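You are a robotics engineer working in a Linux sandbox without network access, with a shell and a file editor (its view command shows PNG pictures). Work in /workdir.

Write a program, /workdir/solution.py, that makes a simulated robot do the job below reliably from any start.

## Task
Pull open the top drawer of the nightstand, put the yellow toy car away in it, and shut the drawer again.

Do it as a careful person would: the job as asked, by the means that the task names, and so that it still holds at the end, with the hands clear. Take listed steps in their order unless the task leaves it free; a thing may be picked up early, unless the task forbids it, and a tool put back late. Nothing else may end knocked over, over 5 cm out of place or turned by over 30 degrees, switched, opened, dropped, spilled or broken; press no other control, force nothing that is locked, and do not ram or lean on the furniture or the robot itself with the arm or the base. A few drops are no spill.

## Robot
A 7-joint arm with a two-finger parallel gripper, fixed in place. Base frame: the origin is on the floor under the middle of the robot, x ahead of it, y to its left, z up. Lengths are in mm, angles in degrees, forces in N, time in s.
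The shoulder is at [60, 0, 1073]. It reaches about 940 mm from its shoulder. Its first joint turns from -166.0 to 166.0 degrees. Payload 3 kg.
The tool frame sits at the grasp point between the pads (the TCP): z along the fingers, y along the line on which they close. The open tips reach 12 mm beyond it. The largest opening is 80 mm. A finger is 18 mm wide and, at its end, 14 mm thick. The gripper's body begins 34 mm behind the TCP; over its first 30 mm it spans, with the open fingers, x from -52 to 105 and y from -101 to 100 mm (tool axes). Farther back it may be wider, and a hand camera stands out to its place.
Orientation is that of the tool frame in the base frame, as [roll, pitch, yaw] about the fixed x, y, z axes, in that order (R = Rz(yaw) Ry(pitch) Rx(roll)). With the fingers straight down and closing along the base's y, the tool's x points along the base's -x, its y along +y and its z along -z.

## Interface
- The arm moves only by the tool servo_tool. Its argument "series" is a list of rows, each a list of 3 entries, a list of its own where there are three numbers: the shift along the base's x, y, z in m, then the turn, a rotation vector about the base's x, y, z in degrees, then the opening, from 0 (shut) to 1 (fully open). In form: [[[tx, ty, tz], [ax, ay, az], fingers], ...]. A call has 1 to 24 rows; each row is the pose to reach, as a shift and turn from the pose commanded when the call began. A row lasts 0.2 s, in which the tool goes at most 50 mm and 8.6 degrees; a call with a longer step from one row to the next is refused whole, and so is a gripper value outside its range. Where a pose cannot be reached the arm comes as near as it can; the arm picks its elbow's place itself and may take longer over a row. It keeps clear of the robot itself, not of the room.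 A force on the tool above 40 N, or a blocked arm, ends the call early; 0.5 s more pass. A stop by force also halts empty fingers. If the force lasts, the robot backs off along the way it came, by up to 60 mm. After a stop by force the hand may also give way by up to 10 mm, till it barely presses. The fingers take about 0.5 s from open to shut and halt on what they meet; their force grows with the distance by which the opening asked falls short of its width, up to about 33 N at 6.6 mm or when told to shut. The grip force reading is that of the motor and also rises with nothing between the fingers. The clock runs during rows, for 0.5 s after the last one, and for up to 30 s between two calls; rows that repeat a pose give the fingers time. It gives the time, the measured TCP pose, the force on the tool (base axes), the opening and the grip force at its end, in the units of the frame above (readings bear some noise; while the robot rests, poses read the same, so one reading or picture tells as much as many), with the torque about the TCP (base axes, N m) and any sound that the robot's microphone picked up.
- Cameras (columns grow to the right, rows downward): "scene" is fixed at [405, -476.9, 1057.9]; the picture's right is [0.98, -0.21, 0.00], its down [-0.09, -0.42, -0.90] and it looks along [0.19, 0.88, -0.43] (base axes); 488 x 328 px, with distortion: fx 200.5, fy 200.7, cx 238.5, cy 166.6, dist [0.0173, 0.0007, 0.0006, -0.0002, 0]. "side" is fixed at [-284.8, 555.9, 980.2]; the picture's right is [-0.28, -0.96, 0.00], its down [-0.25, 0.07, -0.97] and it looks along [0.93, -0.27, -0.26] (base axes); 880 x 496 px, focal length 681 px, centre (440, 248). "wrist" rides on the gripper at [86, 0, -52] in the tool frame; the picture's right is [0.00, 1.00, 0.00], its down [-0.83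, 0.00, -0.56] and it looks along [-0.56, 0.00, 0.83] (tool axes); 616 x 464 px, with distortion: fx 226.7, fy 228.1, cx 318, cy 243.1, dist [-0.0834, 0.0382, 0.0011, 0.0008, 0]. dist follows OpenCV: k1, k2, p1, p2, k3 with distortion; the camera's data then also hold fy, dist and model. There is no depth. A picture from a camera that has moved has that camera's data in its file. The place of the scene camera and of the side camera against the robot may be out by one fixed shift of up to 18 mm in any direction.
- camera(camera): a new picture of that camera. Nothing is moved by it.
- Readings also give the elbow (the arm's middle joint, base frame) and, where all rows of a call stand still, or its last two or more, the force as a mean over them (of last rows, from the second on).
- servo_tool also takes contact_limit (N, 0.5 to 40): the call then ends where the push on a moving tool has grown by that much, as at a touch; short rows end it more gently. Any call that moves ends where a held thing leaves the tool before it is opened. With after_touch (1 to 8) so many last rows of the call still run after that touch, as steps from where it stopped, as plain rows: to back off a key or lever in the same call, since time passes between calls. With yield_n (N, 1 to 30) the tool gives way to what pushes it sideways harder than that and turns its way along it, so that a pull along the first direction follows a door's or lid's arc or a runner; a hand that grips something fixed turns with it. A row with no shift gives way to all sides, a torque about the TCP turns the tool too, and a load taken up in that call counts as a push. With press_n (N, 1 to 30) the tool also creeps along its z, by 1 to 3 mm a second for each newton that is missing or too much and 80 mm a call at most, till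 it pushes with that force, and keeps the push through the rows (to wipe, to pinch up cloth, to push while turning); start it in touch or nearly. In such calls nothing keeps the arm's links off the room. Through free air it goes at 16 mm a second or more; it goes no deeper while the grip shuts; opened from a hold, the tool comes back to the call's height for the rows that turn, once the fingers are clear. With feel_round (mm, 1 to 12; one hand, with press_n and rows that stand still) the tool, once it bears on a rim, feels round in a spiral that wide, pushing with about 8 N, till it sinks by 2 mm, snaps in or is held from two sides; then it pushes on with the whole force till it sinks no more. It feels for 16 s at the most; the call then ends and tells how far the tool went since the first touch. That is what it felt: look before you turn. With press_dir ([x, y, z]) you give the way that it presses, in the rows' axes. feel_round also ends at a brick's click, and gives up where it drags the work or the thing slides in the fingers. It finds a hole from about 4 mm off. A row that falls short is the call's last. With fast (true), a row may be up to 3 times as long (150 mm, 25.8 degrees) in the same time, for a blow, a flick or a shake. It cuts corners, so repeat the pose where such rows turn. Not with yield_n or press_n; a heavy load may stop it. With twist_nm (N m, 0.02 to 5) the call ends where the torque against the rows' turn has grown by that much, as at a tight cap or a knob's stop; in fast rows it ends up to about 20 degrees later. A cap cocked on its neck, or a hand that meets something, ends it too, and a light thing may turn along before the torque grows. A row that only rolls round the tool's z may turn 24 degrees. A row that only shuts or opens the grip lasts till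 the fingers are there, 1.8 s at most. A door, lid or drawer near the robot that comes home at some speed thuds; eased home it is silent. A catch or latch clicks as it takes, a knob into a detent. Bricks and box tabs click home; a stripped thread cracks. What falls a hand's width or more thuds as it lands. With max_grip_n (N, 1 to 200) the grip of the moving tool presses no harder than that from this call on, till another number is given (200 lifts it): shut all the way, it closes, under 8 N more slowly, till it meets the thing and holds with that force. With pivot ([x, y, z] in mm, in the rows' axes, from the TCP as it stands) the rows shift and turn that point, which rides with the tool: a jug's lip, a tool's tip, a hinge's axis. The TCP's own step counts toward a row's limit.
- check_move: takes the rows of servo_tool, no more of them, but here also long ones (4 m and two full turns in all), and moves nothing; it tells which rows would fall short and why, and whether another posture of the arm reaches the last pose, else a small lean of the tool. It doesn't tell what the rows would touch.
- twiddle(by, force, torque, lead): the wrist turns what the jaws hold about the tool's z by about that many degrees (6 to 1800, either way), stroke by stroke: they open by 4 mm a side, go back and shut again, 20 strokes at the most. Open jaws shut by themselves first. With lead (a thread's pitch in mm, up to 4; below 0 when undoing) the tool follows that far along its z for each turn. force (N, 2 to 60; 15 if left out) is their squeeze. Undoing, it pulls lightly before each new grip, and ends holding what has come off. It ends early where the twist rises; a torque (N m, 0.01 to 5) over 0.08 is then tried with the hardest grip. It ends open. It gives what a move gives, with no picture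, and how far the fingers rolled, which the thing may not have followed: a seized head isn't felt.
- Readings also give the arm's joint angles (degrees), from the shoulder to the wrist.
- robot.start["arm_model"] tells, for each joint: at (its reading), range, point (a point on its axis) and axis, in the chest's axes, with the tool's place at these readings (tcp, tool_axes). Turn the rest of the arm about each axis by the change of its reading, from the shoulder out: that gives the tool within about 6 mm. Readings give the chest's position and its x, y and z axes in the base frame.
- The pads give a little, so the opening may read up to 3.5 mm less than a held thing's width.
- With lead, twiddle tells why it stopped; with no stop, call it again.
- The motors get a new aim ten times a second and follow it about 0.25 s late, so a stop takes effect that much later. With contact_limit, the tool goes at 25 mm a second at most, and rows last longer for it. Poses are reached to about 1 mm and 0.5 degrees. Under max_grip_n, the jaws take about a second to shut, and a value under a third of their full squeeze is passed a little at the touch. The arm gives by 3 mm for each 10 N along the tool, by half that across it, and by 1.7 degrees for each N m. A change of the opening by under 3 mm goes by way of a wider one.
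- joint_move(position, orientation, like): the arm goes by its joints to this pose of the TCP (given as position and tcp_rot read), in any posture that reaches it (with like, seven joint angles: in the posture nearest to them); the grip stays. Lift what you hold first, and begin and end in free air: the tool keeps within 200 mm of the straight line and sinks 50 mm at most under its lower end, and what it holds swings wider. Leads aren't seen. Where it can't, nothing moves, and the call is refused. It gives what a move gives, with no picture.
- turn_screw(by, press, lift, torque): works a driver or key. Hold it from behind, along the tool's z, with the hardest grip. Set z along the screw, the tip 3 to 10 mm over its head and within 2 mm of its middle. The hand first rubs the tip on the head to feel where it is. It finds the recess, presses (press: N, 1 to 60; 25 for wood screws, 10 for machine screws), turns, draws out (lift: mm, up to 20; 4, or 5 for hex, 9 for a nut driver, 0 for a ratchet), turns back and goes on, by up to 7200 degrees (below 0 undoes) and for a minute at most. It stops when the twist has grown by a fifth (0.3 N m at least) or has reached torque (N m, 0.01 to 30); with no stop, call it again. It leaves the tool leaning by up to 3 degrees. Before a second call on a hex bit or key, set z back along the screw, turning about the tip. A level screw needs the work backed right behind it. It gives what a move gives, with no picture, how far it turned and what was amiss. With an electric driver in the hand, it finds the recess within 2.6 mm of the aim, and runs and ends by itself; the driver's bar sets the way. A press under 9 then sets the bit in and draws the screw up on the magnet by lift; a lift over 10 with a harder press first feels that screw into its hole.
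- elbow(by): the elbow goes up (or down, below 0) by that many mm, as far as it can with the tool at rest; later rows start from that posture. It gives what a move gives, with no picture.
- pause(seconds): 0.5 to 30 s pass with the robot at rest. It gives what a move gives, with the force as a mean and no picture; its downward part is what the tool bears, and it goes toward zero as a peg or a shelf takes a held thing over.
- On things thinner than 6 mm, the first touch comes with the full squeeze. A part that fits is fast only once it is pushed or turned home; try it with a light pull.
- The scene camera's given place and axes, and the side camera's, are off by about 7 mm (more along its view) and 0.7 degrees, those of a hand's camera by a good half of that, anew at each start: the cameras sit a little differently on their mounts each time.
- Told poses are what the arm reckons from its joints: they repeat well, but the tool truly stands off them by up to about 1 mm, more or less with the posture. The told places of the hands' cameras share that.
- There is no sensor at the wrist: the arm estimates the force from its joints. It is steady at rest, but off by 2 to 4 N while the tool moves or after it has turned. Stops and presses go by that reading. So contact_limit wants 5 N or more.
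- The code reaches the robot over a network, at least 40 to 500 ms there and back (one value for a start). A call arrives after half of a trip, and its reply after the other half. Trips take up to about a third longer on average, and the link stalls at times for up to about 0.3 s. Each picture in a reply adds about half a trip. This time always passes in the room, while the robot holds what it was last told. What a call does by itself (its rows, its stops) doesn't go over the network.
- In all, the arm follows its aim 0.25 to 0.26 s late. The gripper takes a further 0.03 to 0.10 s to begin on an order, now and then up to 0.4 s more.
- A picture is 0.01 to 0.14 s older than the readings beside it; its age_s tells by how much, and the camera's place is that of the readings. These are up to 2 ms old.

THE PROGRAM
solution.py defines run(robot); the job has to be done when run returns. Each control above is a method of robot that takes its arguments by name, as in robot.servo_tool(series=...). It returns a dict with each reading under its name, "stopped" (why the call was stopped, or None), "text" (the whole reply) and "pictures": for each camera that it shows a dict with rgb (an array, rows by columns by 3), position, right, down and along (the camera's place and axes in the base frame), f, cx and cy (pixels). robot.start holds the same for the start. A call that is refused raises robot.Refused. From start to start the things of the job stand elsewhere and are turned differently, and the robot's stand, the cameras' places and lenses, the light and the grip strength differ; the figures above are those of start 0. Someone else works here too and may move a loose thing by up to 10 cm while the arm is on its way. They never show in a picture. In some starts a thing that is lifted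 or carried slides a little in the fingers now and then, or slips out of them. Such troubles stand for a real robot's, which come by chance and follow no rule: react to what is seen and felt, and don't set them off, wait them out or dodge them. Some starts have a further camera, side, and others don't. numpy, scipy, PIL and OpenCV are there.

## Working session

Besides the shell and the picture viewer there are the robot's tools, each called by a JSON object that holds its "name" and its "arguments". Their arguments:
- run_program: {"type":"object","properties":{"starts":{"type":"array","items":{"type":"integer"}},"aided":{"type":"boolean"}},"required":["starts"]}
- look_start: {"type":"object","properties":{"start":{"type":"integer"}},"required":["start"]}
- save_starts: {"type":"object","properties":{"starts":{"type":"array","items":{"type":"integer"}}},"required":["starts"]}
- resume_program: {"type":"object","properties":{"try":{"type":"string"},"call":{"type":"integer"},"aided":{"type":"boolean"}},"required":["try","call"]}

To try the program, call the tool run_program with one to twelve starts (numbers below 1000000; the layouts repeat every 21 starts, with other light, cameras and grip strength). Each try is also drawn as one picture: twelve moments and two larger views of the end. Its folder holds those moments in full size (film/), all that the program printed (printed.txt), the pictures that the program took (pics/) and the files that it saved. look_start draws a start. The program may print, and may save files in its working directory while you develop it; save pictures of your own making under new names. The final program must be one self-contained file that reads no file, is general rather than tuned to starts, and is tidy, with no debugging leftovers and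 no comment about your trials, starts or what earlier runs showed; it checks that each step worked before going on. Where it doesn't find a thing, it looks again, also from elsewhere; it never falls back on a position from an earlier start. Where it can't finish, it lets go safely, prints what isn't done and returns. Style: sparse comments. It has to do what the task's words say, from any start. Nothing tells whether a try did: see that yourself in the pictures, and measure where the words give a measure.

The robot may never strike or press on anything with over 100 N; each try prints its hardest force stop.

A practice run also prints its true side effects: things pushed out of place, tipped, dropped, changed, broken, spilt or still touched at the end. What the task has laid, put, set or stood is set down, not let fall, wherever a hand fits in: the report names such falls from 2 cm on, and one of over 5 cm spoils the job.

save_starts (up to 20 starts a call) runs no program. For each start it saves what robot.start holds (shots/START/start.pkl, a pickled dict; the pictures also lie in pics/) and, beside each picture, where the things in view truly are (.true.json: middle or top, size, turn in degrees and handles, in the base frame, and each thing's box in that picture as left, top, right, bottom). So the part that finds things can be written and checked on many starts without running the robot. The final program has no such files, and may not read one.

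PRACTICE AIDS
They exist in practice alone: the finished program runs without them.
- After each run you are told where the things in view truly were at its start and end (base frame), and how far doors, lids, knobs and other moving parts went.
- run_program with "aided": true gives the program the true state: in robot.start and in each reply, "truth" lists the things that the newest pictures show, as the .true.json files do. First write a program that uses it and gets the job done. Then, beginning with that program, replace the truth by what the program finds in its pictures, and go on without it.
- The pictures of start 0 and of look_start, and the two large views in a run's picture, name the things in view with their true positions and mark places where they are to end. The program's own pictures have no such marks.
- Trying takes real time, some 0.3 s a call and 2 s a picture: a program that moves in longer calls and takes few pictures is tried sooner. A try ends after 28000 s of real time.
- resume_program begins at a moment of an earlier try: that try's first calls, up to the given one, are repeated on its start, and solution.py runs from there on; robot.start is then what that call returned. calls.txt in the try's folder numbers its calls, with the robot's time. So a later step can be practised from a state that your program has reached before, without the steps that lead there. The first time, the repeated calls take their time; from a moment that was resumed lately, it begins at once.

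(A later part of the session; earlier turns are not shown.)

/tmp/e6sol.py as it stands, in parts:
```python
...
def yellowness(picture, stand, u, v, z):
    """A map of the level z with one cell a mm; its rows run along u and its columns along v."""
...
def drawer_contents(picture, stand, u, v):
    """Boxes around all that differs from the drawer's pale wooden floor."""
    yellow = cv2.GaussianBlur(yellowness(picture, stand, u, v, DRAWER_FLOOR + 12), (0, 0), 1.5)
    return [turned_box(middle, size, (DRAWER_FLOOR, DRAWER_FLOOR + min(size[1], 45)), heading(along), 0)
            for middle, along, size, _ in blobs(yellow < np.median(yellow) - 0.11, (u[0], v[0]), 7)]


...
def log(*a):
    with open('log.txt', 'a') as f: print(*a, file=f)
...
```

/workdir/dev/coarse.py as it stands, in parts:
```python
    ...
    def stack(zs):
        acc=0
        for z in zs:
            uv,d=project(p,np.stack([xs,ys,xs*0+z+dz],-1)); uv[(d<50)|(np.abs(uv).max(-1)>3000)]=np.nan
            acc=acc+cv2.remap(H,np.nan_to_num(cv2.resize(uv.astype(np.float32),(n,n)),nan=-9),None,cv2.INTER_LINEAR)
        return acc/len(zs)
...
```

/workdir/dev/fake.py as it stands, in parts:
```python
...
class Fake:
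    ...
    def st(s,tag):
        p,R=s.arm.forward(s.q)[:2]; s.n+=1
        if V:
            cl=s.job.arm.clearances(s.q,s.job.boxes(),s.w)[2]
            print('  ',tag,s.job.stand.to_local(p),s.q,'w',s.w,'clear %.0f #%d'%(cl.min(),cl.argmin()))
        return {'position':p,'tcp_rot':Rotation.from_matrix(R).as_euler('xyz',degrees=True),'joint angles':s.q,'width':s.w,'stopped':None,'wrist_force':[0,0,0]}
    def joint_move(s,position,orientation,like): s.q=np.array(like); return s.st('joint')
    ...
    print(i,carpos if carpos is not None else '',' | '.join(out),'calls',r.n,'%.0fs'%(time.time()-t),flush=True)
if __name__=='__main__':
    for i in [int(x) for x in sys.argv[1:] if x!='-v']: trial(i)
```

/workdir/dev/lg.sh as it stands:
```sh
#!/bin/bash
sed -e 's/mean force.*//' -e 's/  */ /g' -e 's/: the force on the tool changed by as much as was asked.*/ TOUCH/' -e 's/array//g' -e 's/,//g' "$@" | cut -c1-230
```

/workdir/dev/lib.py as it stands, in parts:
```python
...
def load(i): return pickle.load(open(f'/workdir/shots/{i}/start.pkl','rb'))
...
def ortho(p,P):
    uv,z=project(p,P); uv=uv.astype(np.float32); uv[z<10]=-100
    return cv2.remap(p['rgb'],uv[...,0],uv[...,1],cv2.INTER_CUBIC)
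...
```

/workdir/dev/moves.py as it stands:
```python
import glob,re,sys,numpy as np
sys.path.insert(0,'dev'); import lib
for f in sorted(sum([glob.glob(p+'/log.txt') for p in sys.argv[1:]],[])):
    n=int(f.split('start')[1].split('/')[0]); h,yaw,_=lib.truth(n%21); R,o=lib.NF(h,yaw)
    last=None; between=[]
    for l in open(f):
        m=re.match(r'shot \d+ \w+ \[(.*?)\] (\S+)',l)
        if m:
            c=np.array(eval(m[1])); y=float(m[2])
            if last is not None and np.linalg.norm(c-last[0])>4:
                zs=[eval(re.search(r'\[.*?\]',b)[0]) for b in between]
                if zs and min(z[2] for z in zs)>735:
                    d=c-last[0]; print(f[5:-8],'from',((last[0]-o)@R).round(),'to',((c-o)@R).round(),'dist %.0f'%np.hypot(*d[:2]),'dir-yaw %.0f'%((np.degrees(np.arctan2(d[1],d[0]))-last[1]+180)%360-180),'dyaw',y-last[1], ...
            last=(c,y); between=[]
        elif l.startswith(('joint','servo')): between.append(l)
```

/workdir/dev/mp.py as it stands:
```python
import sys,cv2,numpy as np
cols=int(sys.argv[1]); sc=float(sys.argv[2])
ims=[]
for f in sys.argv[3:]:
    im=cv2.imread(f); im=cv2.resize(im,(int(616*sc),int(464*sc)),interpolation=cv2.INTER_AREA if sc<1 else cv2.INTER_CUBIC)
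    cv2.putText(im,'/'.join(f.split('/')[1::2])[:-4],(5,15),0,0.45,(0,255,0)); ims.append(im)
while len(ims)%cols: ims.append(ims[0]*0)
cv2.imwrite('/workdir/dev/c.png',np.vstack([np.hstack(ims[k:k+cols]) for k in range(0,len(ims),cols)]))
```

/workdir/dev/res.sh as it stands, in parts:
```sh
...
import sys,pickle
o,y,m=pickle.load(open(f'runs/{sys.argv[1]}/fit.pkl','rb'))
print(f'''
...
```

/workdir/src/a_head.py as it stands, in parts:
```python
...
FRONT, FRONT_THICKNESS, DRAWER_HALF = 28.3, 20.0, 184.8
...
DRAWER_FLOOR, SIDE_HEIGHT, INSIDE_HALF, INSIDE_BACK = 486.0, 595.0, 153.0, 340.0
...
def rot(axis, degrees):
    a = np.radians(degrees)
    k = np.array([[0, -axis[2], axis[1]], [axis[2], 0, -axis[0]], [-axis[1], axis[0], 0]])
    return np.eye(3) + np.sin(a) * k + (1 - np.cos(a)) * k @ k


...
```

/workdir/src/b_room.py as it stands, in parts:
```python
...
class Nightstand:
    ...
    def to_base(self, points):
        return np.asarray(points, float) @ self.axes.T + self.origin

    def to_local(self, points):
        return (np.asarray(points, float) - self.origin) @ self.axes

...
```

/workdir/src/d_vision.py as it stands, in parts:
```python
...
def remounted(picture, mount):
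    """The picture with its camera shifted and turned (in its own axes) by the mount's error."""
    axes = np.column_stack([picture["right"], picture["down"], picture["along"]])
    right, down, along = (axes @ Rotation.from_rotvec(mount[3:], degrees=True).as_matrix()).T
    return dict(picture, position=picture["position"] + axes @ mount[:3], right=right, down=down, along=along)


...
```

{"name": "run_program", "arguments": {"starts": [99,100,104,108,112,114,117,122], "aided": true}}

```text
start 99: the program ran to its end; ended at 145 s after 69 calls; force stops 0; side effects: none; picture: runs/019_start99/film.png
truly, at the start (base frame, mm): top nightstand drawer middle [967.0, -29.0, 523.0], slid to -0.0 (shut 0.0, open 250.0); toy car middle [852.0, -272.0, 703.0], turned 164.0 degrees; front wheel middle [832.0, -266.0, 697.0], turned to 0.0 degrees (shut 0.0, open 360.0); front wheel middle [896.0, -103.0, 742.0], turned to 0.0 degrees (shut 0.0, open 360.0); toy car middle [906.0, -122.0, 747.0], turned 118.0 degrees; rear wheel middle [916.0, -140.0, 742.0], turned to 0.0 degrees (shut 0.0, open 360.0); front wheel middle [938.0, -73.0, 821.0], turned to -0.0 degrees (shut 0.0, open 360.0); toy car middle [951.0, -57.0, 826.0], turned -128.0 degrees
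truly, at the end (base frame, mm): top nightstand drawer middle [966.0, -29.0, 523.0], slid to 0.3 (shut 0.0, open 250.0); toy car middle [984.0, 24.0, 498.0], turned -136.0 degrees; front wheel middle [969.0, 10.0, 492.0], turned to 38.4 degrees (shut 0.0, open 360.0); toy car middle [906.0, -122.0, 747.0], turned 118.0 degrees; middle nightstand drawer middle [967.0, -29.0, 337.0], slid to 0.0 (shut 0.0, open 250.0); big book middle [999.0, -62.0, 713.0], turned -65.0 degrees; front wheel middle [938.0, -73.0, 821.0], turned to -0.0 degrees (shut 0.0, open 360.0); toy car middle [951.0, -57.0, 826.0], turned -128.0 degrees; wooden box middle [1014.0, -32.0, 768.0], turned -65.0 degrees; rear wheel middle [964.0, -40.0, 821.0], turned to -0.0 degrees (shut 0.0, open 360.0); wooden lid middle [1014.0, -32.0, 806.0], turned -65.0 degrees; baseball cap middle [986.0, 144.0, 799.0], turned -155.0 degrees
truly, parts that move: top nightstand drawer slides from 0 (shut) to 250 (open) mm: -0 at the start, -0 to 243.8 on the way, 0.3 at the end; front wheel turns from 0 (shut) to 360 (open) degrees: 0 at the start, 0 to 0 on the way, 0 at the end; front wheel turns from 0 (shut) to 360 (open) degrees: 0 at the start, 0 to 0 on the way, 0 at the end; rear wheel turns from 0 (shut) to 360 (open) degrees: 0 at the start, -41.2 to 0 on the way, -0 at the end; front wheel turns from 0 (shut) to 360 (open) degrees: -0 at the start, -0 to -0 on the way, -0 at the end; rear wheel turns from 0 (shut) to 360 (open) degrees: 0 at the start, 0 to 0 on the way, 0 at the end; rear wheel turns from 0 (shut) to 360 (open) degrees: -0 at the start, -0 to -0 on the way, -0 at the end; rear wheel turns from 0 (shut) to 360 (open) degrees: 0 at the start, 0 to 0 on the way, 0 at the end

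start 100: the program ran to its end; ended at 98 s after 39 calls; force stops 0; side effects: none; picture: runs/019_start100/film.png
truly, at the start (base frame, mm): top nightstand drawer middle [775.0, 310.0, 523.0], slid to -0.0 (shut 0.0, open 250.0); toy car middle [887.0, 105.0, 703.0], turned -131.0 degrees
truly, at the end (base frame, mm): top nightstand drawer middle [603.0, 138.0, 523.0], slid to 242.5 (shut 0.0, open 250.0); toy car middle [887.0, 105.0, 703.0], turned -130.0 degrees; top nightstand drawer top [628.0, 162.0, 486.0], turned -45.0 degrees; front wheel middle [874.0, 89.0, 697.0], turned to -20.4 degrees (shut 0.0, open 360.0); rear wheel middle [900.0, 121.0, 697.0], turned to -17.3 degrees (shut 0.0, open 360.0); rear wheel middle [817.0, 195.0, 742.0], turned to 0.0 degrees (shut 0.0, open 360.0); toy car middle [797.0, 201.0, 747.0], turned 163.0 degrees; front wheel middle [777.0, 207.0, 742.0], turned to 0.0 degrees (shut 0.0, open 360.0); front wheel middle [786.0, 258.0, 821.0], turned to -0.0 degrees (shut 0.0, open 360.0); toy car middle [783.0, 279.0, 826.0], turned -83.0 degrees; big book middle [821.0, 310.0, 713.0], turned -20.0 degrees; rear wheel middle [780.0, 300.0, 821.0], turned to -0.0 degrees (shut 0.0, open 360.0); wooden box middle [811.0, 341.0, 768.0], turned -20.0 degrees; wooden lid middle [811.0, 341.0, 806.0], turned -20.0 degrees; wooden clock middle [1052.0, 314.0, 791.0], turned -45.0 degrees; watch strap middle [743.0, 131.0, 487.0], turned to 0.0 degrees (shut 0.0, open 80.0)
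truly, parts that move: top nightstand drawer slides from 0 (shut) to 250 (open) mm: -0 at the start, -0 to 242.6 on the way, 242.5 at the end; front wheel turns from 0 (shut) to 360 (open) degrees: -0 at the start, -0 to -0 on the way, -0 at the end; rear wheel turns from 0 (shut) to 360 (open) degrees: -0 at the start, -0 to -0 on the way, 0 at the end; front wheel turns from 0 (shut) to 360 (open) degrees: 0 at the start, 0 to 0 on the way, 0 at the end; rear wheel turns from 0 (shut) to 360 (open) degrees: -0 at the start, -0 to -0 on the way, -0 at the end; rear wheel turns from 0 (shut) to 360 (open) degrees: 0 at the start, 0 to 0 on the way, 0 at the end; front wheel turns from 0 (shut) to 360 (open) degrees: 0 at the start, 0 to 0 on the way, 0 at the end; rear wheel turns from 0 (shut) to 360 (open) degrees: 0 at the start, -17.3 to 0 on the way, -17.3 at the end
Gave up: there is no room for the car in the drawer.
Not done: putting the car in the drawer.
Gave up: there is no clear way for the arm.
Not done: shutting the drawer.

start 104: the program ran to its end; ended at 198 s after 93 calls; force stops 0; side effects: none; picture: runs/019_start104/film.png
truly, at the start (base frame, mm): top nightstand drawer middle [633.0, 734.0, 523.0], slid to -0.0 (shut 0.0, open 250.0); toy car middle [732.0, 491.0, 703.0], turned 83.0 degrees
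truly, at the end (base frame, mm): top nightstand drawer middle [633.0, 734.0, 523.0], slid to -0.0 (shut 0.0, open 250.0); toy car middle [614.0, 794.0, 498.0], turned 86.0 degrees; front wheel middle [636.0, 632.0, 742.0], turned to 0.0 degrees (shut 0.0, open 360.0); toy car middle [656.0, 625.0, 747.0], turned 163.0 degrees; rear wheel middle [612.0, 773.0, 492.0], turned to -170.9 degrees (shut 0.0, open 360.0); front wheel middle [615.0, 815.0, 492.0], turned to 374.0 degrees (shut 0.0, open 360.0); big book middle [679.0, 734.0, 713.0], turned -20.0 degrees; middle nightstand drawer middle [633.0, 734.0, 337.0], slid to 0.0 (shut 0.0, open 250.0); front wheel middle [644.0, 682.0, 821.0], turned to -0.0 degrees (shut 0.0, open 360.0); toy car middle [642.0, 703.0, 826.0], turned -83.0 degrees; rear wheel middle [639.0, 724.0, 821.0], turned to -0.0 degrees (shut 0.0, open 360.0); wooden box middle [670.0, 765.0, 768.0], turned -20.0 degrees; wooden lid middle [670.0, 765.0, 806.0], turned -20.0 degrees; baseball cap middle [525.0, 870.0, 799.0], turned -110.0 degrees
truly, parts that move: top nightstand drawer slides from 0 (shut) to 250 (open) mm: -0 at the start, -0 to 243.1 on the way, -0 at the end; front wheel turns from 0 (shut) to 360 (open) degrees: -0 at the start, -0 to -0 on the way, -0 at the end; front wheel turns from 0 (shut) to 360 (open) degrees: 0 at the start, 0 to 0 on the way, 0 at the end; rear wheel turns from 0 (shut) to 360 (open) degrees: -0 at the start, -0 to -0 on the way, -0 at the end; rear wheel turns from 0 (shut) to 360 (open) degrees: 0 at the start, 0 to 0.3 on the way, 0.3 at the end; front wheel turns from 0 (shut) to 360 (open) degrees: 0 at the start, 0 to 0.2 on the way, 0.2 at the end; rear wheel turns from 0 (shut) to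 360 (open) degrees: 0 at the start, 0 to 0 on the way, 0 at the end; middle nightstand drawer slides from 0 (shut) to 250 (open) mm: 0 at the start, 0 to 0 on the way, 0 at the end

start 108: the program ran to its end; ended at 148 s after 68 calls; force stops 0; side effects: none; picture: runs/019_start108/film.png
truly, at the start (base frame, mm): top nightstand drawer middle [668.0, 699.0, 523.0], slid to -0.0 (shut 0.0, open 250.0); toy car middle [795.0, 456.0, 703.0], turned -149.0 degrees
truly, at the end (base frame, mm): top nightstand drawer middle [668.0, 699.0, 523.0], slid to 0.1 (shut 0.0, open 250.0); toy car middle [651.0, 741.0, 498.0], turned -94.0 degrees; front wheel middle [671.0, 596.0, 742.0], turned to 0.0 degrees (shut 0.0, open 360.0); front wheel middle [650.0, 720.0, 492.0], turned to 35.0 degrees (shut 0.0, open 360.0); toy car middle [691.0, 590.0, 747.0], turned 163.0 degrees; rear wheel middle [711.0, 584.0, 742.0], turned to 0.0 degrees (shut 0.0, open 360.0); rear wheel middle [653.0, 762.0, 492.0], turned to 13.6 degrees (shut 0.0, open 360.0); big book middle [715.0, 699.0, 713.0], turned -20.0 degrees; middle nightstand drawer middle [668.0, 699.0, 337.0], slid to 0.0 (shut 0.0, open 250.0); front wheel middle [679.0, 647.0, 821.0], turned to -0.0 degrees (shut 0.0, open 360.0); toy car middle [677.0, 668.0, 826.0], turned -83.0 degrees; rear wheel middle [674.0, 689.0, 821.0], turned to -0.0 degrees (shut 0.0, open 360.0); wooden box middle [705.0, 730.0, 768.0], turned -20.0 degrees; wooden lid middle [705.0, 730.0, 806.0], turned -20.0 degrees; baseball cap middle [560.0, 835.0, 799.0], turned -110.0 degrees
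truly, parts that move: top nightstand drawer slides from 0 (shut) to 250 (open) mm: -0 at the start, -0 to 242.3 on the way, 0.1 at the end; front wheel turns from 0 (shut) to 360 (open) degrees: -0 at the start, -0 to -0 on the way, -0 at the end; front wheel turns from 0 (shut) to 360 (open) degrees: 0 at the start, 0 to 0 on the way, 0 at the end; rear wheel turns from 0 (shut) to 360 (open) degrees: -0 at the start, -0 to -0 on the way, -0 at the end; rear wheel turns from 0 (shut) to 360 (open) degrees: 0 at the start, 0 to 0 on the way, 0 at the end; front wheel turns from 0 (shut) to 360 (open) degrees: 0 at the start, 0 to 0 on the way, 0 at the end; rear wheel turns from 0 (shut) to 360 (open) degrees: 0 at the start, 0 to 0 on the way, 0 at the end; middle nightstand drawer slides from 0 (shut) to 250 (open) mm: 0 at the start, 0 to 0 on the way, 0 at the end

start 112: the program ran to its end; ended at 172 s after 82 calls; force stops 0; side effects: none; picture: runs/019_start112/film.png
truly, at the start (base frame, mm): top nightstand drawer middle [867.0, -29.0, 523.0], slid to -0.0 (shut 0.0, open 250.0); toy car middle [863.0, -272.0, 703.0], turned -107.0 degrees
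truly, at the end (base frame, mm): top nightstand drawer middle [867.0, -29.0, 523.0], slid to -0.0 (shut 0.0, open 250.0); toy car middle [887.0, -51.0, 498.0], turned -43.0 degrees; front wheel middle [796.0, -103.0, 742.0], turned to 0.0 degrees (shut 0.0, open 360.0); toy car middle [806.0, -122.0, 747.0], turned 118.0 degrees; front wheel middle [903.0, -66.0, 492.0], turned to 116.5 degrees (shut 0.0, open 360.0); middle nightstand drawer middle [867.0, -29.0, 337.0], slid to 0.0 (shut 0.0, open 250.0); big book middle [899.0, -62.0, 713.0], turned -65.0 degrees; front wheel middle [838.0, -73.0, 821.0], turned to -0.0 degrees (shut 0.0, open 360.0); toy car middle [851.0, -57.0, 826.0], turned -128.0 degrees; wooden box middle [914.0, -33.0, 768.0], turned -65.0 degrees; rear wheel middle [864.0, -40.0, 821.0], turned to -0.0 degrees (shut 0.0, open 360.0); wooden lid middle [914.0, -33.0, 806.0], turned -65.0 degrees; baseball cap middle [886.0, 144.0, 799.0], turned -155.0 degrees
truly, parts that move: top nightstand drawer slides from 0 (shut) to 250 (open) mm: -0 at the start, -0 to 244 on the way, -0 at the end; front wheel turns from 0 (shut) to 360 (open) degrees: -0 at the start, -0 to -0 on the way, -0 at the end; rear wheel turns from 0 (shut) to 360 (open) degrees: -0 at the start, -0 to 98.5 on the way, -0 at the end; front wheel turns from 0 (shut) to 360 (open) degrees: 0 at the start, 0 to 0 on the way, 0 at the end; rear wheel turns from 0 (shut) to 360 (open) degrees: 0 at the start, 0 to 0 on the way, 0 at the end; rear wheel turns from 0 (shut) to 360 (open) degrees: -0 at the start, -0 to -0 on the way, -0 at the end; rear wheel turns from 0 (shut) to 360 (open) degrees: 0 at the start, 0 to 0 on the way, 0 at the end; front wheel turns from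 0 (shut) to 360 (open) degrees: 0 at the start, 0 to 0 on the way, 0 at the end

start 114: the program ran to its end; ended at 175 s after 86 calls; force stops 0; side effects: none; picture: runs/019_start114/film.png
truly, at the start (base frame, mm): top nightstand drawer middle [775.0, 239.0, 523.0], slid to -0.0 (shut 0.0, open 250.0); toy car middle [933.0, 72.0, 703.0], turned 57.0 degrees
truly, at the end (base frame, mm): top nightstand drawer middle [775.0, 239.0, 523.0], slid to -0.0 (shut 0.0, open 250.0); toy car middle [808.0, 242.0, 498.0], turned 2.0 degrees; rear wheel middle [787.0, 241.0, 492.0], turned to -591.7 degrees (shut 0.0, open 360.0); front wheel middle [777.0, 137.0, 742.0], turned to 0.0 degrees (shut 0.0, open 360.0); toy car middle [797.0, 131.0, 747.0], turned 163.0 degrees; rear wheel middle [817.0, 125.0, 742.0], turned to 0.0 degrees (shut 0.0, open 360.0); middle nightstand drawer middle [775.0, 239.0, 337.0], slid to 0.0 (shut 0.0, open 250.0); big book middle [821.0, 239.0, 713.0], turned -20.0 degrees; front wheel middle [786.0, 187.0, 821.0], turned to -0.0 degrees (shut 0.0, open 360.0); toy car middle [783.0, 208.0, 826.0], turned -83.0 degrees; wooden box middle [811.0, 270.0, 768.0], turned -20.0 degrees; rear wheel middle [780.0, 229.0, 821.0], turned to -0.0 degrees (shut 0.0, open 360.0); wooden lid middle [811.0, 270.0, 806.0], turned -20.0 degrees; baseball cap middle [666.0, 375.0, 799.0], turned -110.0 degrees
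truly, parts that move: top nightstand drawer slides from 0 (shut) to 250 (open) mm: -0 at the start, -0 to 243.6 on the way, -0 at the end; front wheel turns from 0 (shut) to 360 (open) degrees: -0 at the start, -0 to -0 on the way, -0 at the end; rear wheel turns from 0 (shut) to 360 (open) degrees: -0 at the start, -0 to -0 on the way, -0 at the end; front wheel turns from 0 (shut) to 360 (open) degrees: 0 at the start, 0 to 0 on the way, 0 at the end; rear wheel turns from 0 (shut) to 360 (open) degrees: 0 at the start, 0 to 0 on the way, 0 at the end; rear wheel turns from 0 (shut) to 360 (open) degrees: 0 at the start, -0.4 to 0 on the way, -0.4 at the end; middle nightstand drawer slides from 0 (shut) to 250 (open) mm: 0 at the start, 0 to 0 on the way, 0 at the end; bottom nightstand drawer slides from 0 (shut) to 250 (open) mm: -0 at the start, -0 to -0 on the way, -0 at the end

start 117: the program ran to its end; ended at 173 s after 88 calls; force stops 0; side effects: none; picture: runs/019_start117/film.png
truly, at the start (base frame, mm): top nightstand drawer middle [775.0, 310.0, 523.0], slid to -0.0 (shut 0.0, open 250.0); toy car middle [926.0, 122.0, 703.0], turned 91.0 degrees; baseball cap middle [667.0, 446.0, 799.0], turned -110.0 degrees
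truly, at the end (base frame, mm): top nightstand drawer middle [775.0, 310.0, 523.0], slid to -0.0 (shut 0.0, open 250.0); toy car middle [795.0, 316.0, 498.0], turned -178.0 degrees; front wheel middle [774.0, 315.0, 492.0], turned to -100.0 degrees (shut 0.0, open 360.0); front wheel middle [777.0, 207.0, 742.0], turned to 0.0 degrees (shut 0.0, open 360.0); toy car middle [797.0, 201.0, 747.0], turned 163.0 degrees; rear wheel middle [816.0, 317.0, 492.0], turned to -110.7 degrees (shut 0.0, open 360.0); rear wheel middle [817.0, 195.0, 742.0], turned to 0.0 degrees (shut 0.0, open 360.0); middle nightstand drawer middle [775.0, 309.0, 337.0], slid to 0.0 (shut 0.0, open 250.0); big book middle [821.0, 310.0, 713.0], turned -20.0 degrees; front wheel middle [786.0, 258.0, 821.0], turned to -0.0 degrees (shut 0.0, open 360.0); toy car middle [783.0, 279.0, 826.0], turned -83.0 degrees; wooden box middle [811.0, 341.0, 768.0], turned -20.0 degrees; rear wheel middle [780.0, 300.0, 821.0], turned to -0.0 degrees (shut 0.0, open 360.0); wooden lid middle [811.0, 341.0, 806.0], turned -20.0 degrees; baseball cap middle [667.0, 446.0, 799.0], turned -110.0 degrees
truly, parts that move: top nightstand drawer slides from 0 (shut) to 250 (open) mm: -0 at the start, -0 to 244.1 on the way, -0 at the end; front wheel turns from 0 (shut) to 360 (open) degrees: -0 at the start, -0 to -0 on the way, -0 at the end; rear wheel turns from 0 (shut) to 360 (open) degrees: -0 at the start, -111 to -0 on the way, -111 at the end; front wheel turns from 0 (shut) to 360 (open) degrees: 0 at the start, 0 to 0 on the way, 0 at the end; rear wheel turns from 0 (shut) to 360 (open) degrees: 0 at the start, 0 to 0 on the way, 0 at the end; rear wheel turns from 0 (shut) to 360 (open) degrees: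 -0 at the start, -0 to -0 on the way, -0 at the end; rear wheel turns from 0 (shut) to 360 (open) degrees: 0 at the start, 0 to 5.7 on the way, 5.7 at the end; front wheel turns from 0 (shut) to 360 (open) degrees: 0 at the start, 0 to 5.7 on the way, 5.7 at the end

start 122: the program ran to its end; ended at 361 s after 172 calls; force stops 0; side effects: none; picture: runs/019_start122/film.png
truly, at the start (base frame, mm): top nightstand drawer middle [867.0, 71.0, 523.0], slid to -0.0 (shut 0.0, open 250.0); toy car middle [917.0, -174.0, 703.0], turned -119.0 degrees; front wheel middle [796.0, -3.0, 742.0], turned to 0.0 degrees (shut 0.0, open 360.0); front wheel middle [838.0, 27.0, 821.0], turned to -0.0 degrees (shut 0.0, open 360.0); toy car middle [806.0, -22.0, 747.0], turned 118.0 degrees; toy car middle [851.0, 43.0, 826.0], turned -128.0 degrees; rear wheel middle [816.0, -40.0, 742.0], turned to 0.0 degrees (shut 0.0, open 360.0); rear wheel middle [864.0, 60.0, 821.0], turned to -0.0 degrees (shut 0.0, open 360.0); wooden lid middle [914.0, 68.0, 806.0], turned -65.0 degrees
truly, at the end (base frame, mm): top nightstand drawer middle [867.0, 71.0, 523.0], slid to -0.0 (shut 0.0, open 250.0); toy car middle [890.0, 52.0, 498.0], turned -44.0 degrees; front wheel middle [796.0, -3.0, 742.0], turned to 0.0 degrees (shut 0.0, open 360.0); toy car middle [806.0, -22.0, 747.0], turned 118.0 degrees; rear wheel middle [816.0, -40.0, 742.0], turned to 0.0 degrees (shut 0.0, open 360.0); middle nightstand drawer middle [867.0, 71.0, 337.0], slid to 0.0 (shut 0.0, open 250.0); big book middle [899.0, 38.0, 713.0], turned -65.0 degrees; toy car middle [851.0, 43.0, 826.0], turned -128.0 degrees; wooden box middle [914.0, 68.0, 768.0], turned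 -65.0 degrees; wooden lid middle [914.0, 68.0, 806.0], turned -65.0 degrees; baseball cap middle [886.0, 244.0, 799.0], turned -155.0 degrees
truly, parts that move: top nightstand drawer slides from 0 (shut) to 250 (open) mm: -0 at the start, -0 to 244.4 on the way, -0 at the end; front wheel turns from 0 (shut) to 360 (open) degrees: 0 at the start, 0 to 0 on the way, 0 at the end; front wheel turns from 0 (shut) to 360 (open) degrees: -0 at the start, -0 to -0 on the way, -0 at the end; rear wheel turns from 0 (shut) to 360 (open) degrees: 0 at the start, 0 to 0 on the way, 0 at the end; rear wheel turns from 0 (shut) to 360 (open) degrees: -0 at the start, -0 to -0 on the way, -0 at the end; rear wheel turns from 0 (shut) to 360 (open) degrees: -0 at the start, -0 to 71.9 on the way, 0 at the end; front wheel turns from 0 (shut) to 360 (open) degrees: 0 at the start, 0 to 262.2 on the way, 0 at the end; front wheel turns from 0 (shut) to 360 (open) degrees: 0 at the start, 0 to 0 on the way, 0 at the end
```

```bash
cd /workdir && cat > dev/ev.sh <<'E'
#!/bin/bash
for r in runs/$1*; do echo == $r; dev/lg.sh $r/log.txt | grep -E 'TOUCH|REFUSED|stopped|thud|short|reach|left|sound|heard|None$' | sed -E 's/\] \[[^]]*\] F/] F/' | cut -c1-170; done; python3 dev/moves.py "runs/$1*"
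E
chmod +x dev/ev.sh; dev/ev.sh 019
```

```text
== runs/019_start100
servo 93.7 [886.7 104.2 707.8] F [1.3 0.5 1.3] w 26.8 22.5 stopped in row 3 TOUCH
== runs/019_start104
joint 90.9 [682.4 524.2 738.4] F [-3.5 3.4 1.5] w 0.0 25.7 stopped: the held thing left the tool; the commanded pose is now the measured one
## car_in_drawer None
## car_in_drawer None
## car_in_drawer None
servo 153.6 [441.5 617.8 511.7] F [-0.5 -0.1 0.3] w 26.7 32.4 stopped in row 22 TOUCH
servo 194.4 [534.0 599.9 543.1] F [-2.2 -2.4 -1.1] w 10.3 33.6 stopped in row 6 TOUCH
== runs/019_start108
servo 104.5 [479.5 575.2 512.6] F [0.9 -0.9 1.4] w 26.8 29.9 stopped in row 20 TOUCH
== runs/019_start112
servo 87.1 [823.2 -289.6 725.2] F [0.1 0.3 -0.6] w 79.9 0.1 stopped in row 19 TOUCH
servo 127.5 [640.8 -48.3 502.6] F [0.3 1.2 1.0] w 26.6 33.1 stopped in row 22 TOUCH
== runs/019_start114
servo 78.0 [913.6 29.7 725.0] F [1.9 -2.6 0.9] w 79.9 0.0 stopped in row 18 TOUCH
servo 128.6 [630.6 69.7 506.0] F [1.8 1.5 0.5] w 26.5 36.2 stopped in row 22 TOUCH
== runs/019_start117
servo 73.3 [905.4 79.2 724.9] F [0.1 -0.1 2.7] w 80.0 0.1 stopped in row 18 TOUCH
servo 92.9 [847.5 52.7 725.2] F [-1.1 -1.9 -0.2] w 80.0 0.1 stopped in row 17 TOUCH
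servo 130.1 [622.3 142.9 505.0] F [2.3 -0.1 0.0] w 26.5 37.3 stopped in row 20 TOUCH
== runs/019_start122
servo 82.3 [886.1 -203.6 724.1] F [0.2 -0.7 1.7] w 79.9 0.0 stopped in row 18 TOUCH
joint 118.9 [798.8 -168.7 739.2] F [1.0 -2.7 -0.5] w 0.0 21.4 stopped: the held thing left the tool; the commanded pose is now the measured one
## car_in_drawer None
## car_in_drawer None
## car_in_drawer None
joint 158.9 [755.8 -109.5 736.6] F [-2.0 0.4 2.0] w 0.0 24.5 stopped: the held thing left the tool; the commanded pose is now the measured one
## car_in_drawer None
## car_in_drawer None
## car_in_drawer None
## car_on_top None
## car_on_top None
## car_on_top None
## car_on_top None
## car_on_top None
servo 310.7 [642.6 54.5 507.2] F [-1.2 0.9 -0.2] w 26.5 30.8 stopped in row 18 TOUCH
servo 351.0 [707.2 68.1 541.3] F [-2.6 -2.5 -0.5] w 10.4 29.4 heard: thud
== runs/019_start99
servo 98.8 [742.2 24.1 505.7] F [-0.5 0.3 1.7] w 26.8 28.5 stopped in row 21 TOUCH
```

```bash
cd /workdir && dev/lg.sh runs/019_start122/log.txt | sed -n '/shot 6/,$p' | grep -E '^shot|car_on|left|w 2[0-9]|w 1|w 3[0-9]\.. [1-9]' | sed -E 's/\] \[[^]]*\] F/] F/' | cut -c1-130 | head -100; python3 dev/mp.py 4 0.6 $(ls runs/019_start100/pics/*wrist.png | sed -n 6p) $(ls runs/019_start122/pics/*wrist.png | sed -n '14,15p;19,27p')
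```

```text
shot 6 wrist [917.0 -174.0 703.0] -119.0 0 244.3
## car_on_top (([ 210.1 -243.3 701. ]) 59 'err along/across' ([-0.8 0.3]) -2)
shot 7 wrist [917.0 -174.0 703.0] -119.0 0 244.3
## car_on_top (([ 211.7 -241.4 701. ]) 61 'err along/across' ([-3.3 0.8]) 0)
servo 82.3 [886.1 -203.6 724.1] F [0.2 -0.7 1.7] w 79.9 0.0 stopped in row 18 TOUCH
shot 8 wrist [858.0 -163.0 703.0] -119.0 0 244.3
## car_on_top (([ 153.5 -229.7 701. ]) 61 'err along/across' ([-4.  1.2]) 0)
shot 9 wrist [858.0 -163.0 703.0] -119.0 0 244.3
## car_on_top (([ 150.9 -231.7 701. ]) 62 'err along/across' ([-1.  -0.1]) 1)
servo 112.3 [856.2 -162.6 708.5] F [0.8 -0.9 0.2] w 26.9 30.4 
servo 115.2 [855.5 -162.5 722.7] F [0.7 -1.1 -1.3] w 26.9 30.2 
joint 116.1 [855.9 -162.2 737.7] F [1.3 -2.0 0.6] w 26.9 31.0 
joint 117.7 [812.5 -171.1 738.9] F [-0.4 -2.7 -0.3] w 27.9 0.1 
joint 118.9 [798.8 -168.7 739.2] F [1.0 -2.7 -0.5] w 0.0 21.4 stopped: the held thing left the tool; the commanded pose is now the
shot 10 wrist [816.0 -172.0 703.0] -121.0 0 244.3
shot 11 wrist [816.0 -172.0 703.0] -121.0 0 244.3
shot 12 wrist [816.0 -172.0 703.0] -121.0 0 244.3
shot 13 wrist [816.0 -172.0 703.0] -121.0 0 244.3
## car_on_top (([ 108.7 -241.2 701. ]) 58 'err along/across' ([-0.4 0.1]) 0)
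shot 14 wrist [816.0 -172.0 703.0] -121.0 0 244.3
## car_on_top (([ 108.  -241.8 701. ]) 61 'err along/across' ([ 0.5 -0.2]) 3)
servo 151.6 [815.4 -173.1 707.0] F [0.1 -0.1 0.8] w 26.7 30.0 
servo 154.5 [814.6 -173.3 722.0] F [-0.6 -0.7 -1.2] w 26.7 30.7 
joint 155.4 [815.6 -173.1 736.7] F [-0.6 -0.1 -1.0] w 26.7 30.1 
joint 156.8 [767.3 -173.4 736.7] F [0.7 0.9 1.3] w 26.7 29.6 
joint 157.8 [760.5 -130.4 737.5] F [-0.4 0.6 -0.9] w 16.9 0.0 
joint 158.9 [755.8 -109.5 736.6] F [-2.0 0.4 2.0] w 0.0 24.5 stopped: the held thing left the tool; the commanded pose is now the 
shot 15 wrist [763.0 -137.0 703.0] -136.0 0 244.3
shot 16 wrist [763.0 -137.0 703.0] -136.0 0 244.3
shot 17 wrist [763.0 -137.0 703.0] -136.0 0 244.3
shot 18 wrist [763.0 -137.0 703.0] -136.0 0 244.3
## car_on_top (([ 58.6 -203.7 701. ]) -136 'err along/across' ([-4.  0.3]) 0)
shot 19 wrist [763.0 -137.0 703.0] -136.0 0 244.3
## car_on_top None
shot 20 wrist [763.0 -137.0 703.0] -136.0 0 244.3
## car_on_top (([ 58.7 -203.9 701. ]) -136 'err along/across' ([-3.9 0.4]) 0)
shot 21 wrist [763.0 -137.0 703.0] -136.0 0 244.3
## car_on_top None
shot 22 wrist [763.0 -137.0 703.0] -136.0 0 244.3
## car_on_top (([ 58.7 -203.6 701. ]) -136 'err along/across' ([-4.1 0.3]) 0)
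shot 23 wrist [763.0 -137.0 703.0] -136.0 0 244.3
## car_on_top None
shot 24 wrist [763.0 -137.0 703.0] -136.0 0 244.3
## car_on_top (([ 58.6 -203.8 701. ]) -136 'err along/across' ([-3.9 0.3]) 0)
shot 25 wrist [763.0 -137.0 703.0] -136.0 0 244.3
## car_on_top None
shot 26 wrist [763.0 -137.0 703.0] -136.0 0 244.3
## car_on_top (([ 58.6 -203.8 701. ]) -136 'err along/across' ([-3.9 0.3]) 0)
shot 27 wrist [763.0 -137.0 703.0] -136.0 0 244.3
## car_on_top None
shot 28 wrist [763.0 -137.0 703.0] -136.0 0 244.3
## car_on_top (([ 59.  -204.2 701. ]) -136 'err along/across' ([-3.9 0.9]) 0)
shot 29 wrist [763.0 -137.0 703.0] -136.0 0 244.3
## car_on_top (([ 59.9 -205.1 701. ]) -136 'err along/across' ([-3.9 2.2]) 0)
servo 291.6 [767.5 -135.9 706.4] F [1.2 0.3 -1.4] w 26.7 30.2 
servo 294.3 [767.2 -135.9 721.4] F [1.1 0.1 -0.7] w 26.7 30.4 
joint 295.1 [767.5 -136.0 736.4] F [-0.4 -0.8 -1.2] w 26.7 30.6 
joint 296.3 [749.7 -92.2 737.9] F [-0.8 -0.9 -1.8] w 26.7 30.2 
joint 297.4 [729.2 -48.1 739.0] F [2.0 -0.2 -1.5] w 26.7 30.3 
joint 298.4 [702.1 -8.8 736.8] F [2.4 0.2 -1.5] w 26.7 30.3 
joint 299.6 [659.9 23.2 736.7] F [2.2 0.2 -1.9] w 26.7 30.8 
joint 300.7 [616.1 54.8 736.1] F [1.9 -1.7 -1.3] w 26.7 30.6 
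joint 303.8 [616.8 54.4 736.7] F [1.0 -0.2 -1.5] w 26.5 29.4 
joint 305.2 [626.3 54.7 603.4] F [-0.6 0.0 -0.4] w 26.5 29.9 
joint 306.5 [641.3 54.7 528.1] F [0.6 -0.8 -1.9] w 26.5 29.6 
servo 310.7 [642.6 54.5 507.2] F [-1.2 0.9 -0.2] w 26.5 30.8 stopped in row 18 TOUCH
shot 30 wrist [646.0 52.0 498.0] -44.0 0 244.3
servo 336.5 [463.3 68.1 541.2] F [-0.9 0.5 -0.6] w 10.4 29.7 
servo 338.1 [473.9 67.9 541.3] F [-4.4 -0.5 -0.3] w 10.4 30.0 
servo 343.4 [688.9 68.2 541.2] F [-1.3 -2.5 0.5] w 10.4 29.6 
servo 345.4 [700.5 67.9 541.0] F [-4.5 -5.2 0.8] w 10.4 29.8 
servo 347.3 [703.0 68.1 541.1] F [-2.0 -2.6 -0.5] w 10.4 29.9 
servo 349.1 [704.3 67.9 541.1] F [-1.8 -2.7 -0.1] w 10.4 29.8 
servo 351.0 [707.2 68.1 541.3] F [-2.6 -2.5 -0.5] w 10.4 29.4 heard: thud
servo 352.8 [707.8 68.2 541.2] F [-5.4 -3.3 0.1] w 10.4 29.9 
servo 354.6 [707.8 68.2 541.2] F [-10.5 -4.3 -0.1] w 10.4 30.4 
servo 356.5 [707.8 68.2 541.2] F [-16.0 -3.8 2.2] w 10.4 29.2 
```

View /workdir/dev/c.png

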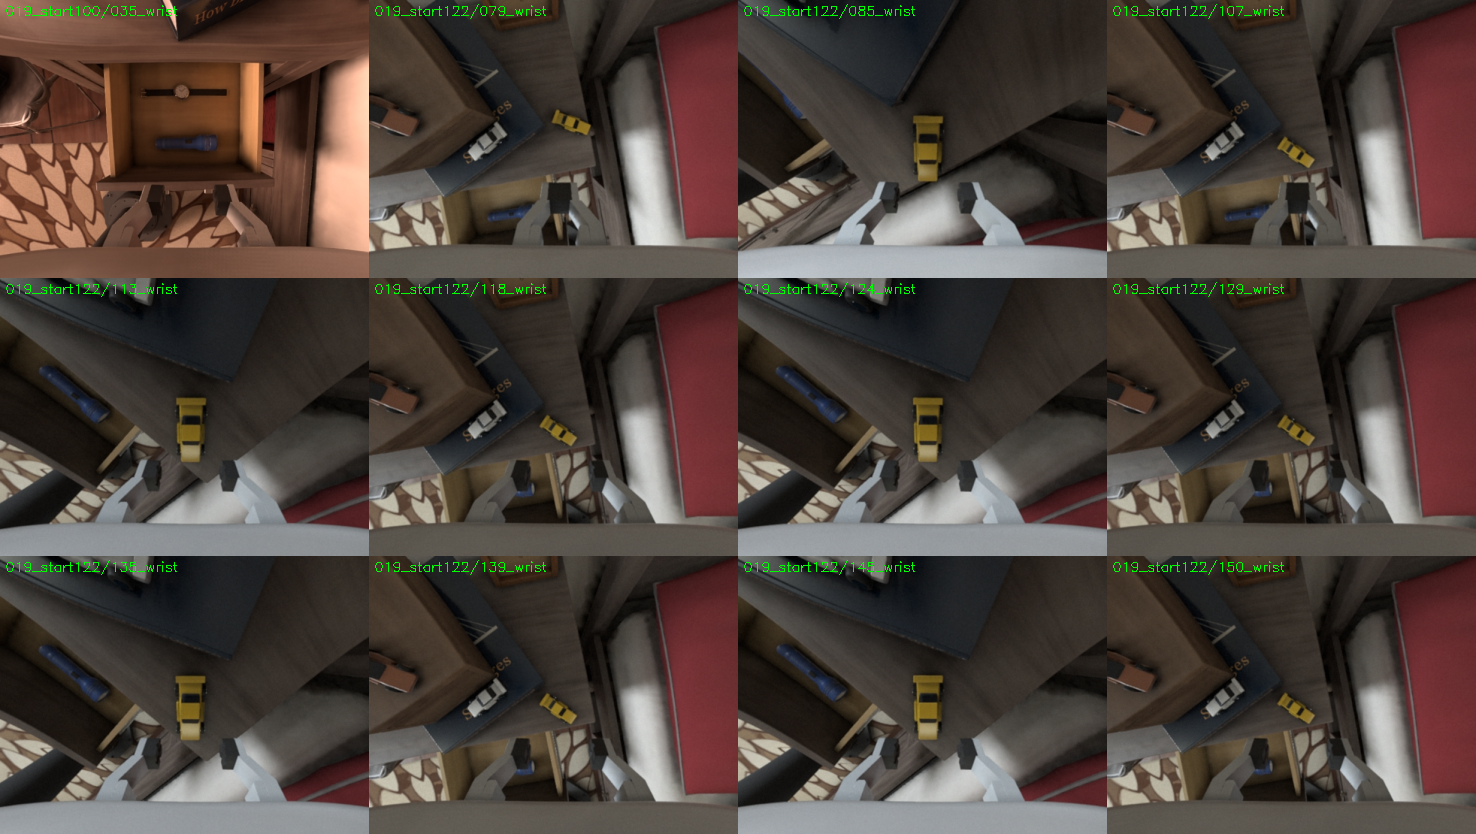

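```bash
cd /workdir && cat > dev/d1.py <<'E'
import sys,re,os; sys.path.insert(0,'dev')
from fake import *
def drawer_shots():
    for r in sorted(glob.glob('runs/*')):
        if not os.path.exists(r+'/fit.pkl'): continue
        o,y,m=pickle.load(open(r+'/fit.pkl','rb')); st=Nightstand(o[0],o[1],y)
        for f in sorted(glob.glob(r+'/shot*.pkl')):
            p,t=pickle.load(open(f,'rb')); c=st.to_local(p['position'])
            if np.linalg.norm(c-[-100,0,866])<30: yield r,st,remounted(p,m); break
if __name__=='__main__':
  ims=[]
  for r,st,p in drawer_shots():
    u,v=(FRONT+24-244,INSIDE_BACK-4-244),(-149,149)
    us,vs=np.meshgrid(np.arange(*u),np.arange(*v),indexing='ij'); rgb=lib.ortho(p,st.to_base(np.stack([us,vs,us*0+498],-1)))[:,:,::-1].copy()
    ye=yellowness(p,st,u,v,498)
    for b in drawer_contents(p,st,u,v):
        R=rot(Z,b[6])[:2,:2]; c=np.array([b[:2]+R@[sx*b[3],sy*b[4]] for sx,sy in ((1,1),(1,-1),(-1,-1),(-1,1))])-[u[0],v[0]]
        cv2.polylines(rgb,[c[:,::-1].astype(np.int32)],True,(0,255,0),2)
    cv2.putText(rgb,r[9:],(5,20),0,.7,(255,255,255),2)
    ims.append(cv2.resize(np.hstack([rgb,cv2.applyColorMap(np.clip(ye*400+50,0,255).astype(np.uint8),cv2.COLORMAP_JET)]),None,fx=.5,fy=.5,interpolation=cv2.INTER_AREA))
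  ims=ims[-30:]
  while len(ims)%5: ims.append(ims[0]*0)
  cv2.imwrite('dev/c.png',np.vstack([np.hstack(ims[k:k+5]) for k in range(0,len(ims),5)]))
E
python3 dev/d1.py
```

```text
(no output)
```

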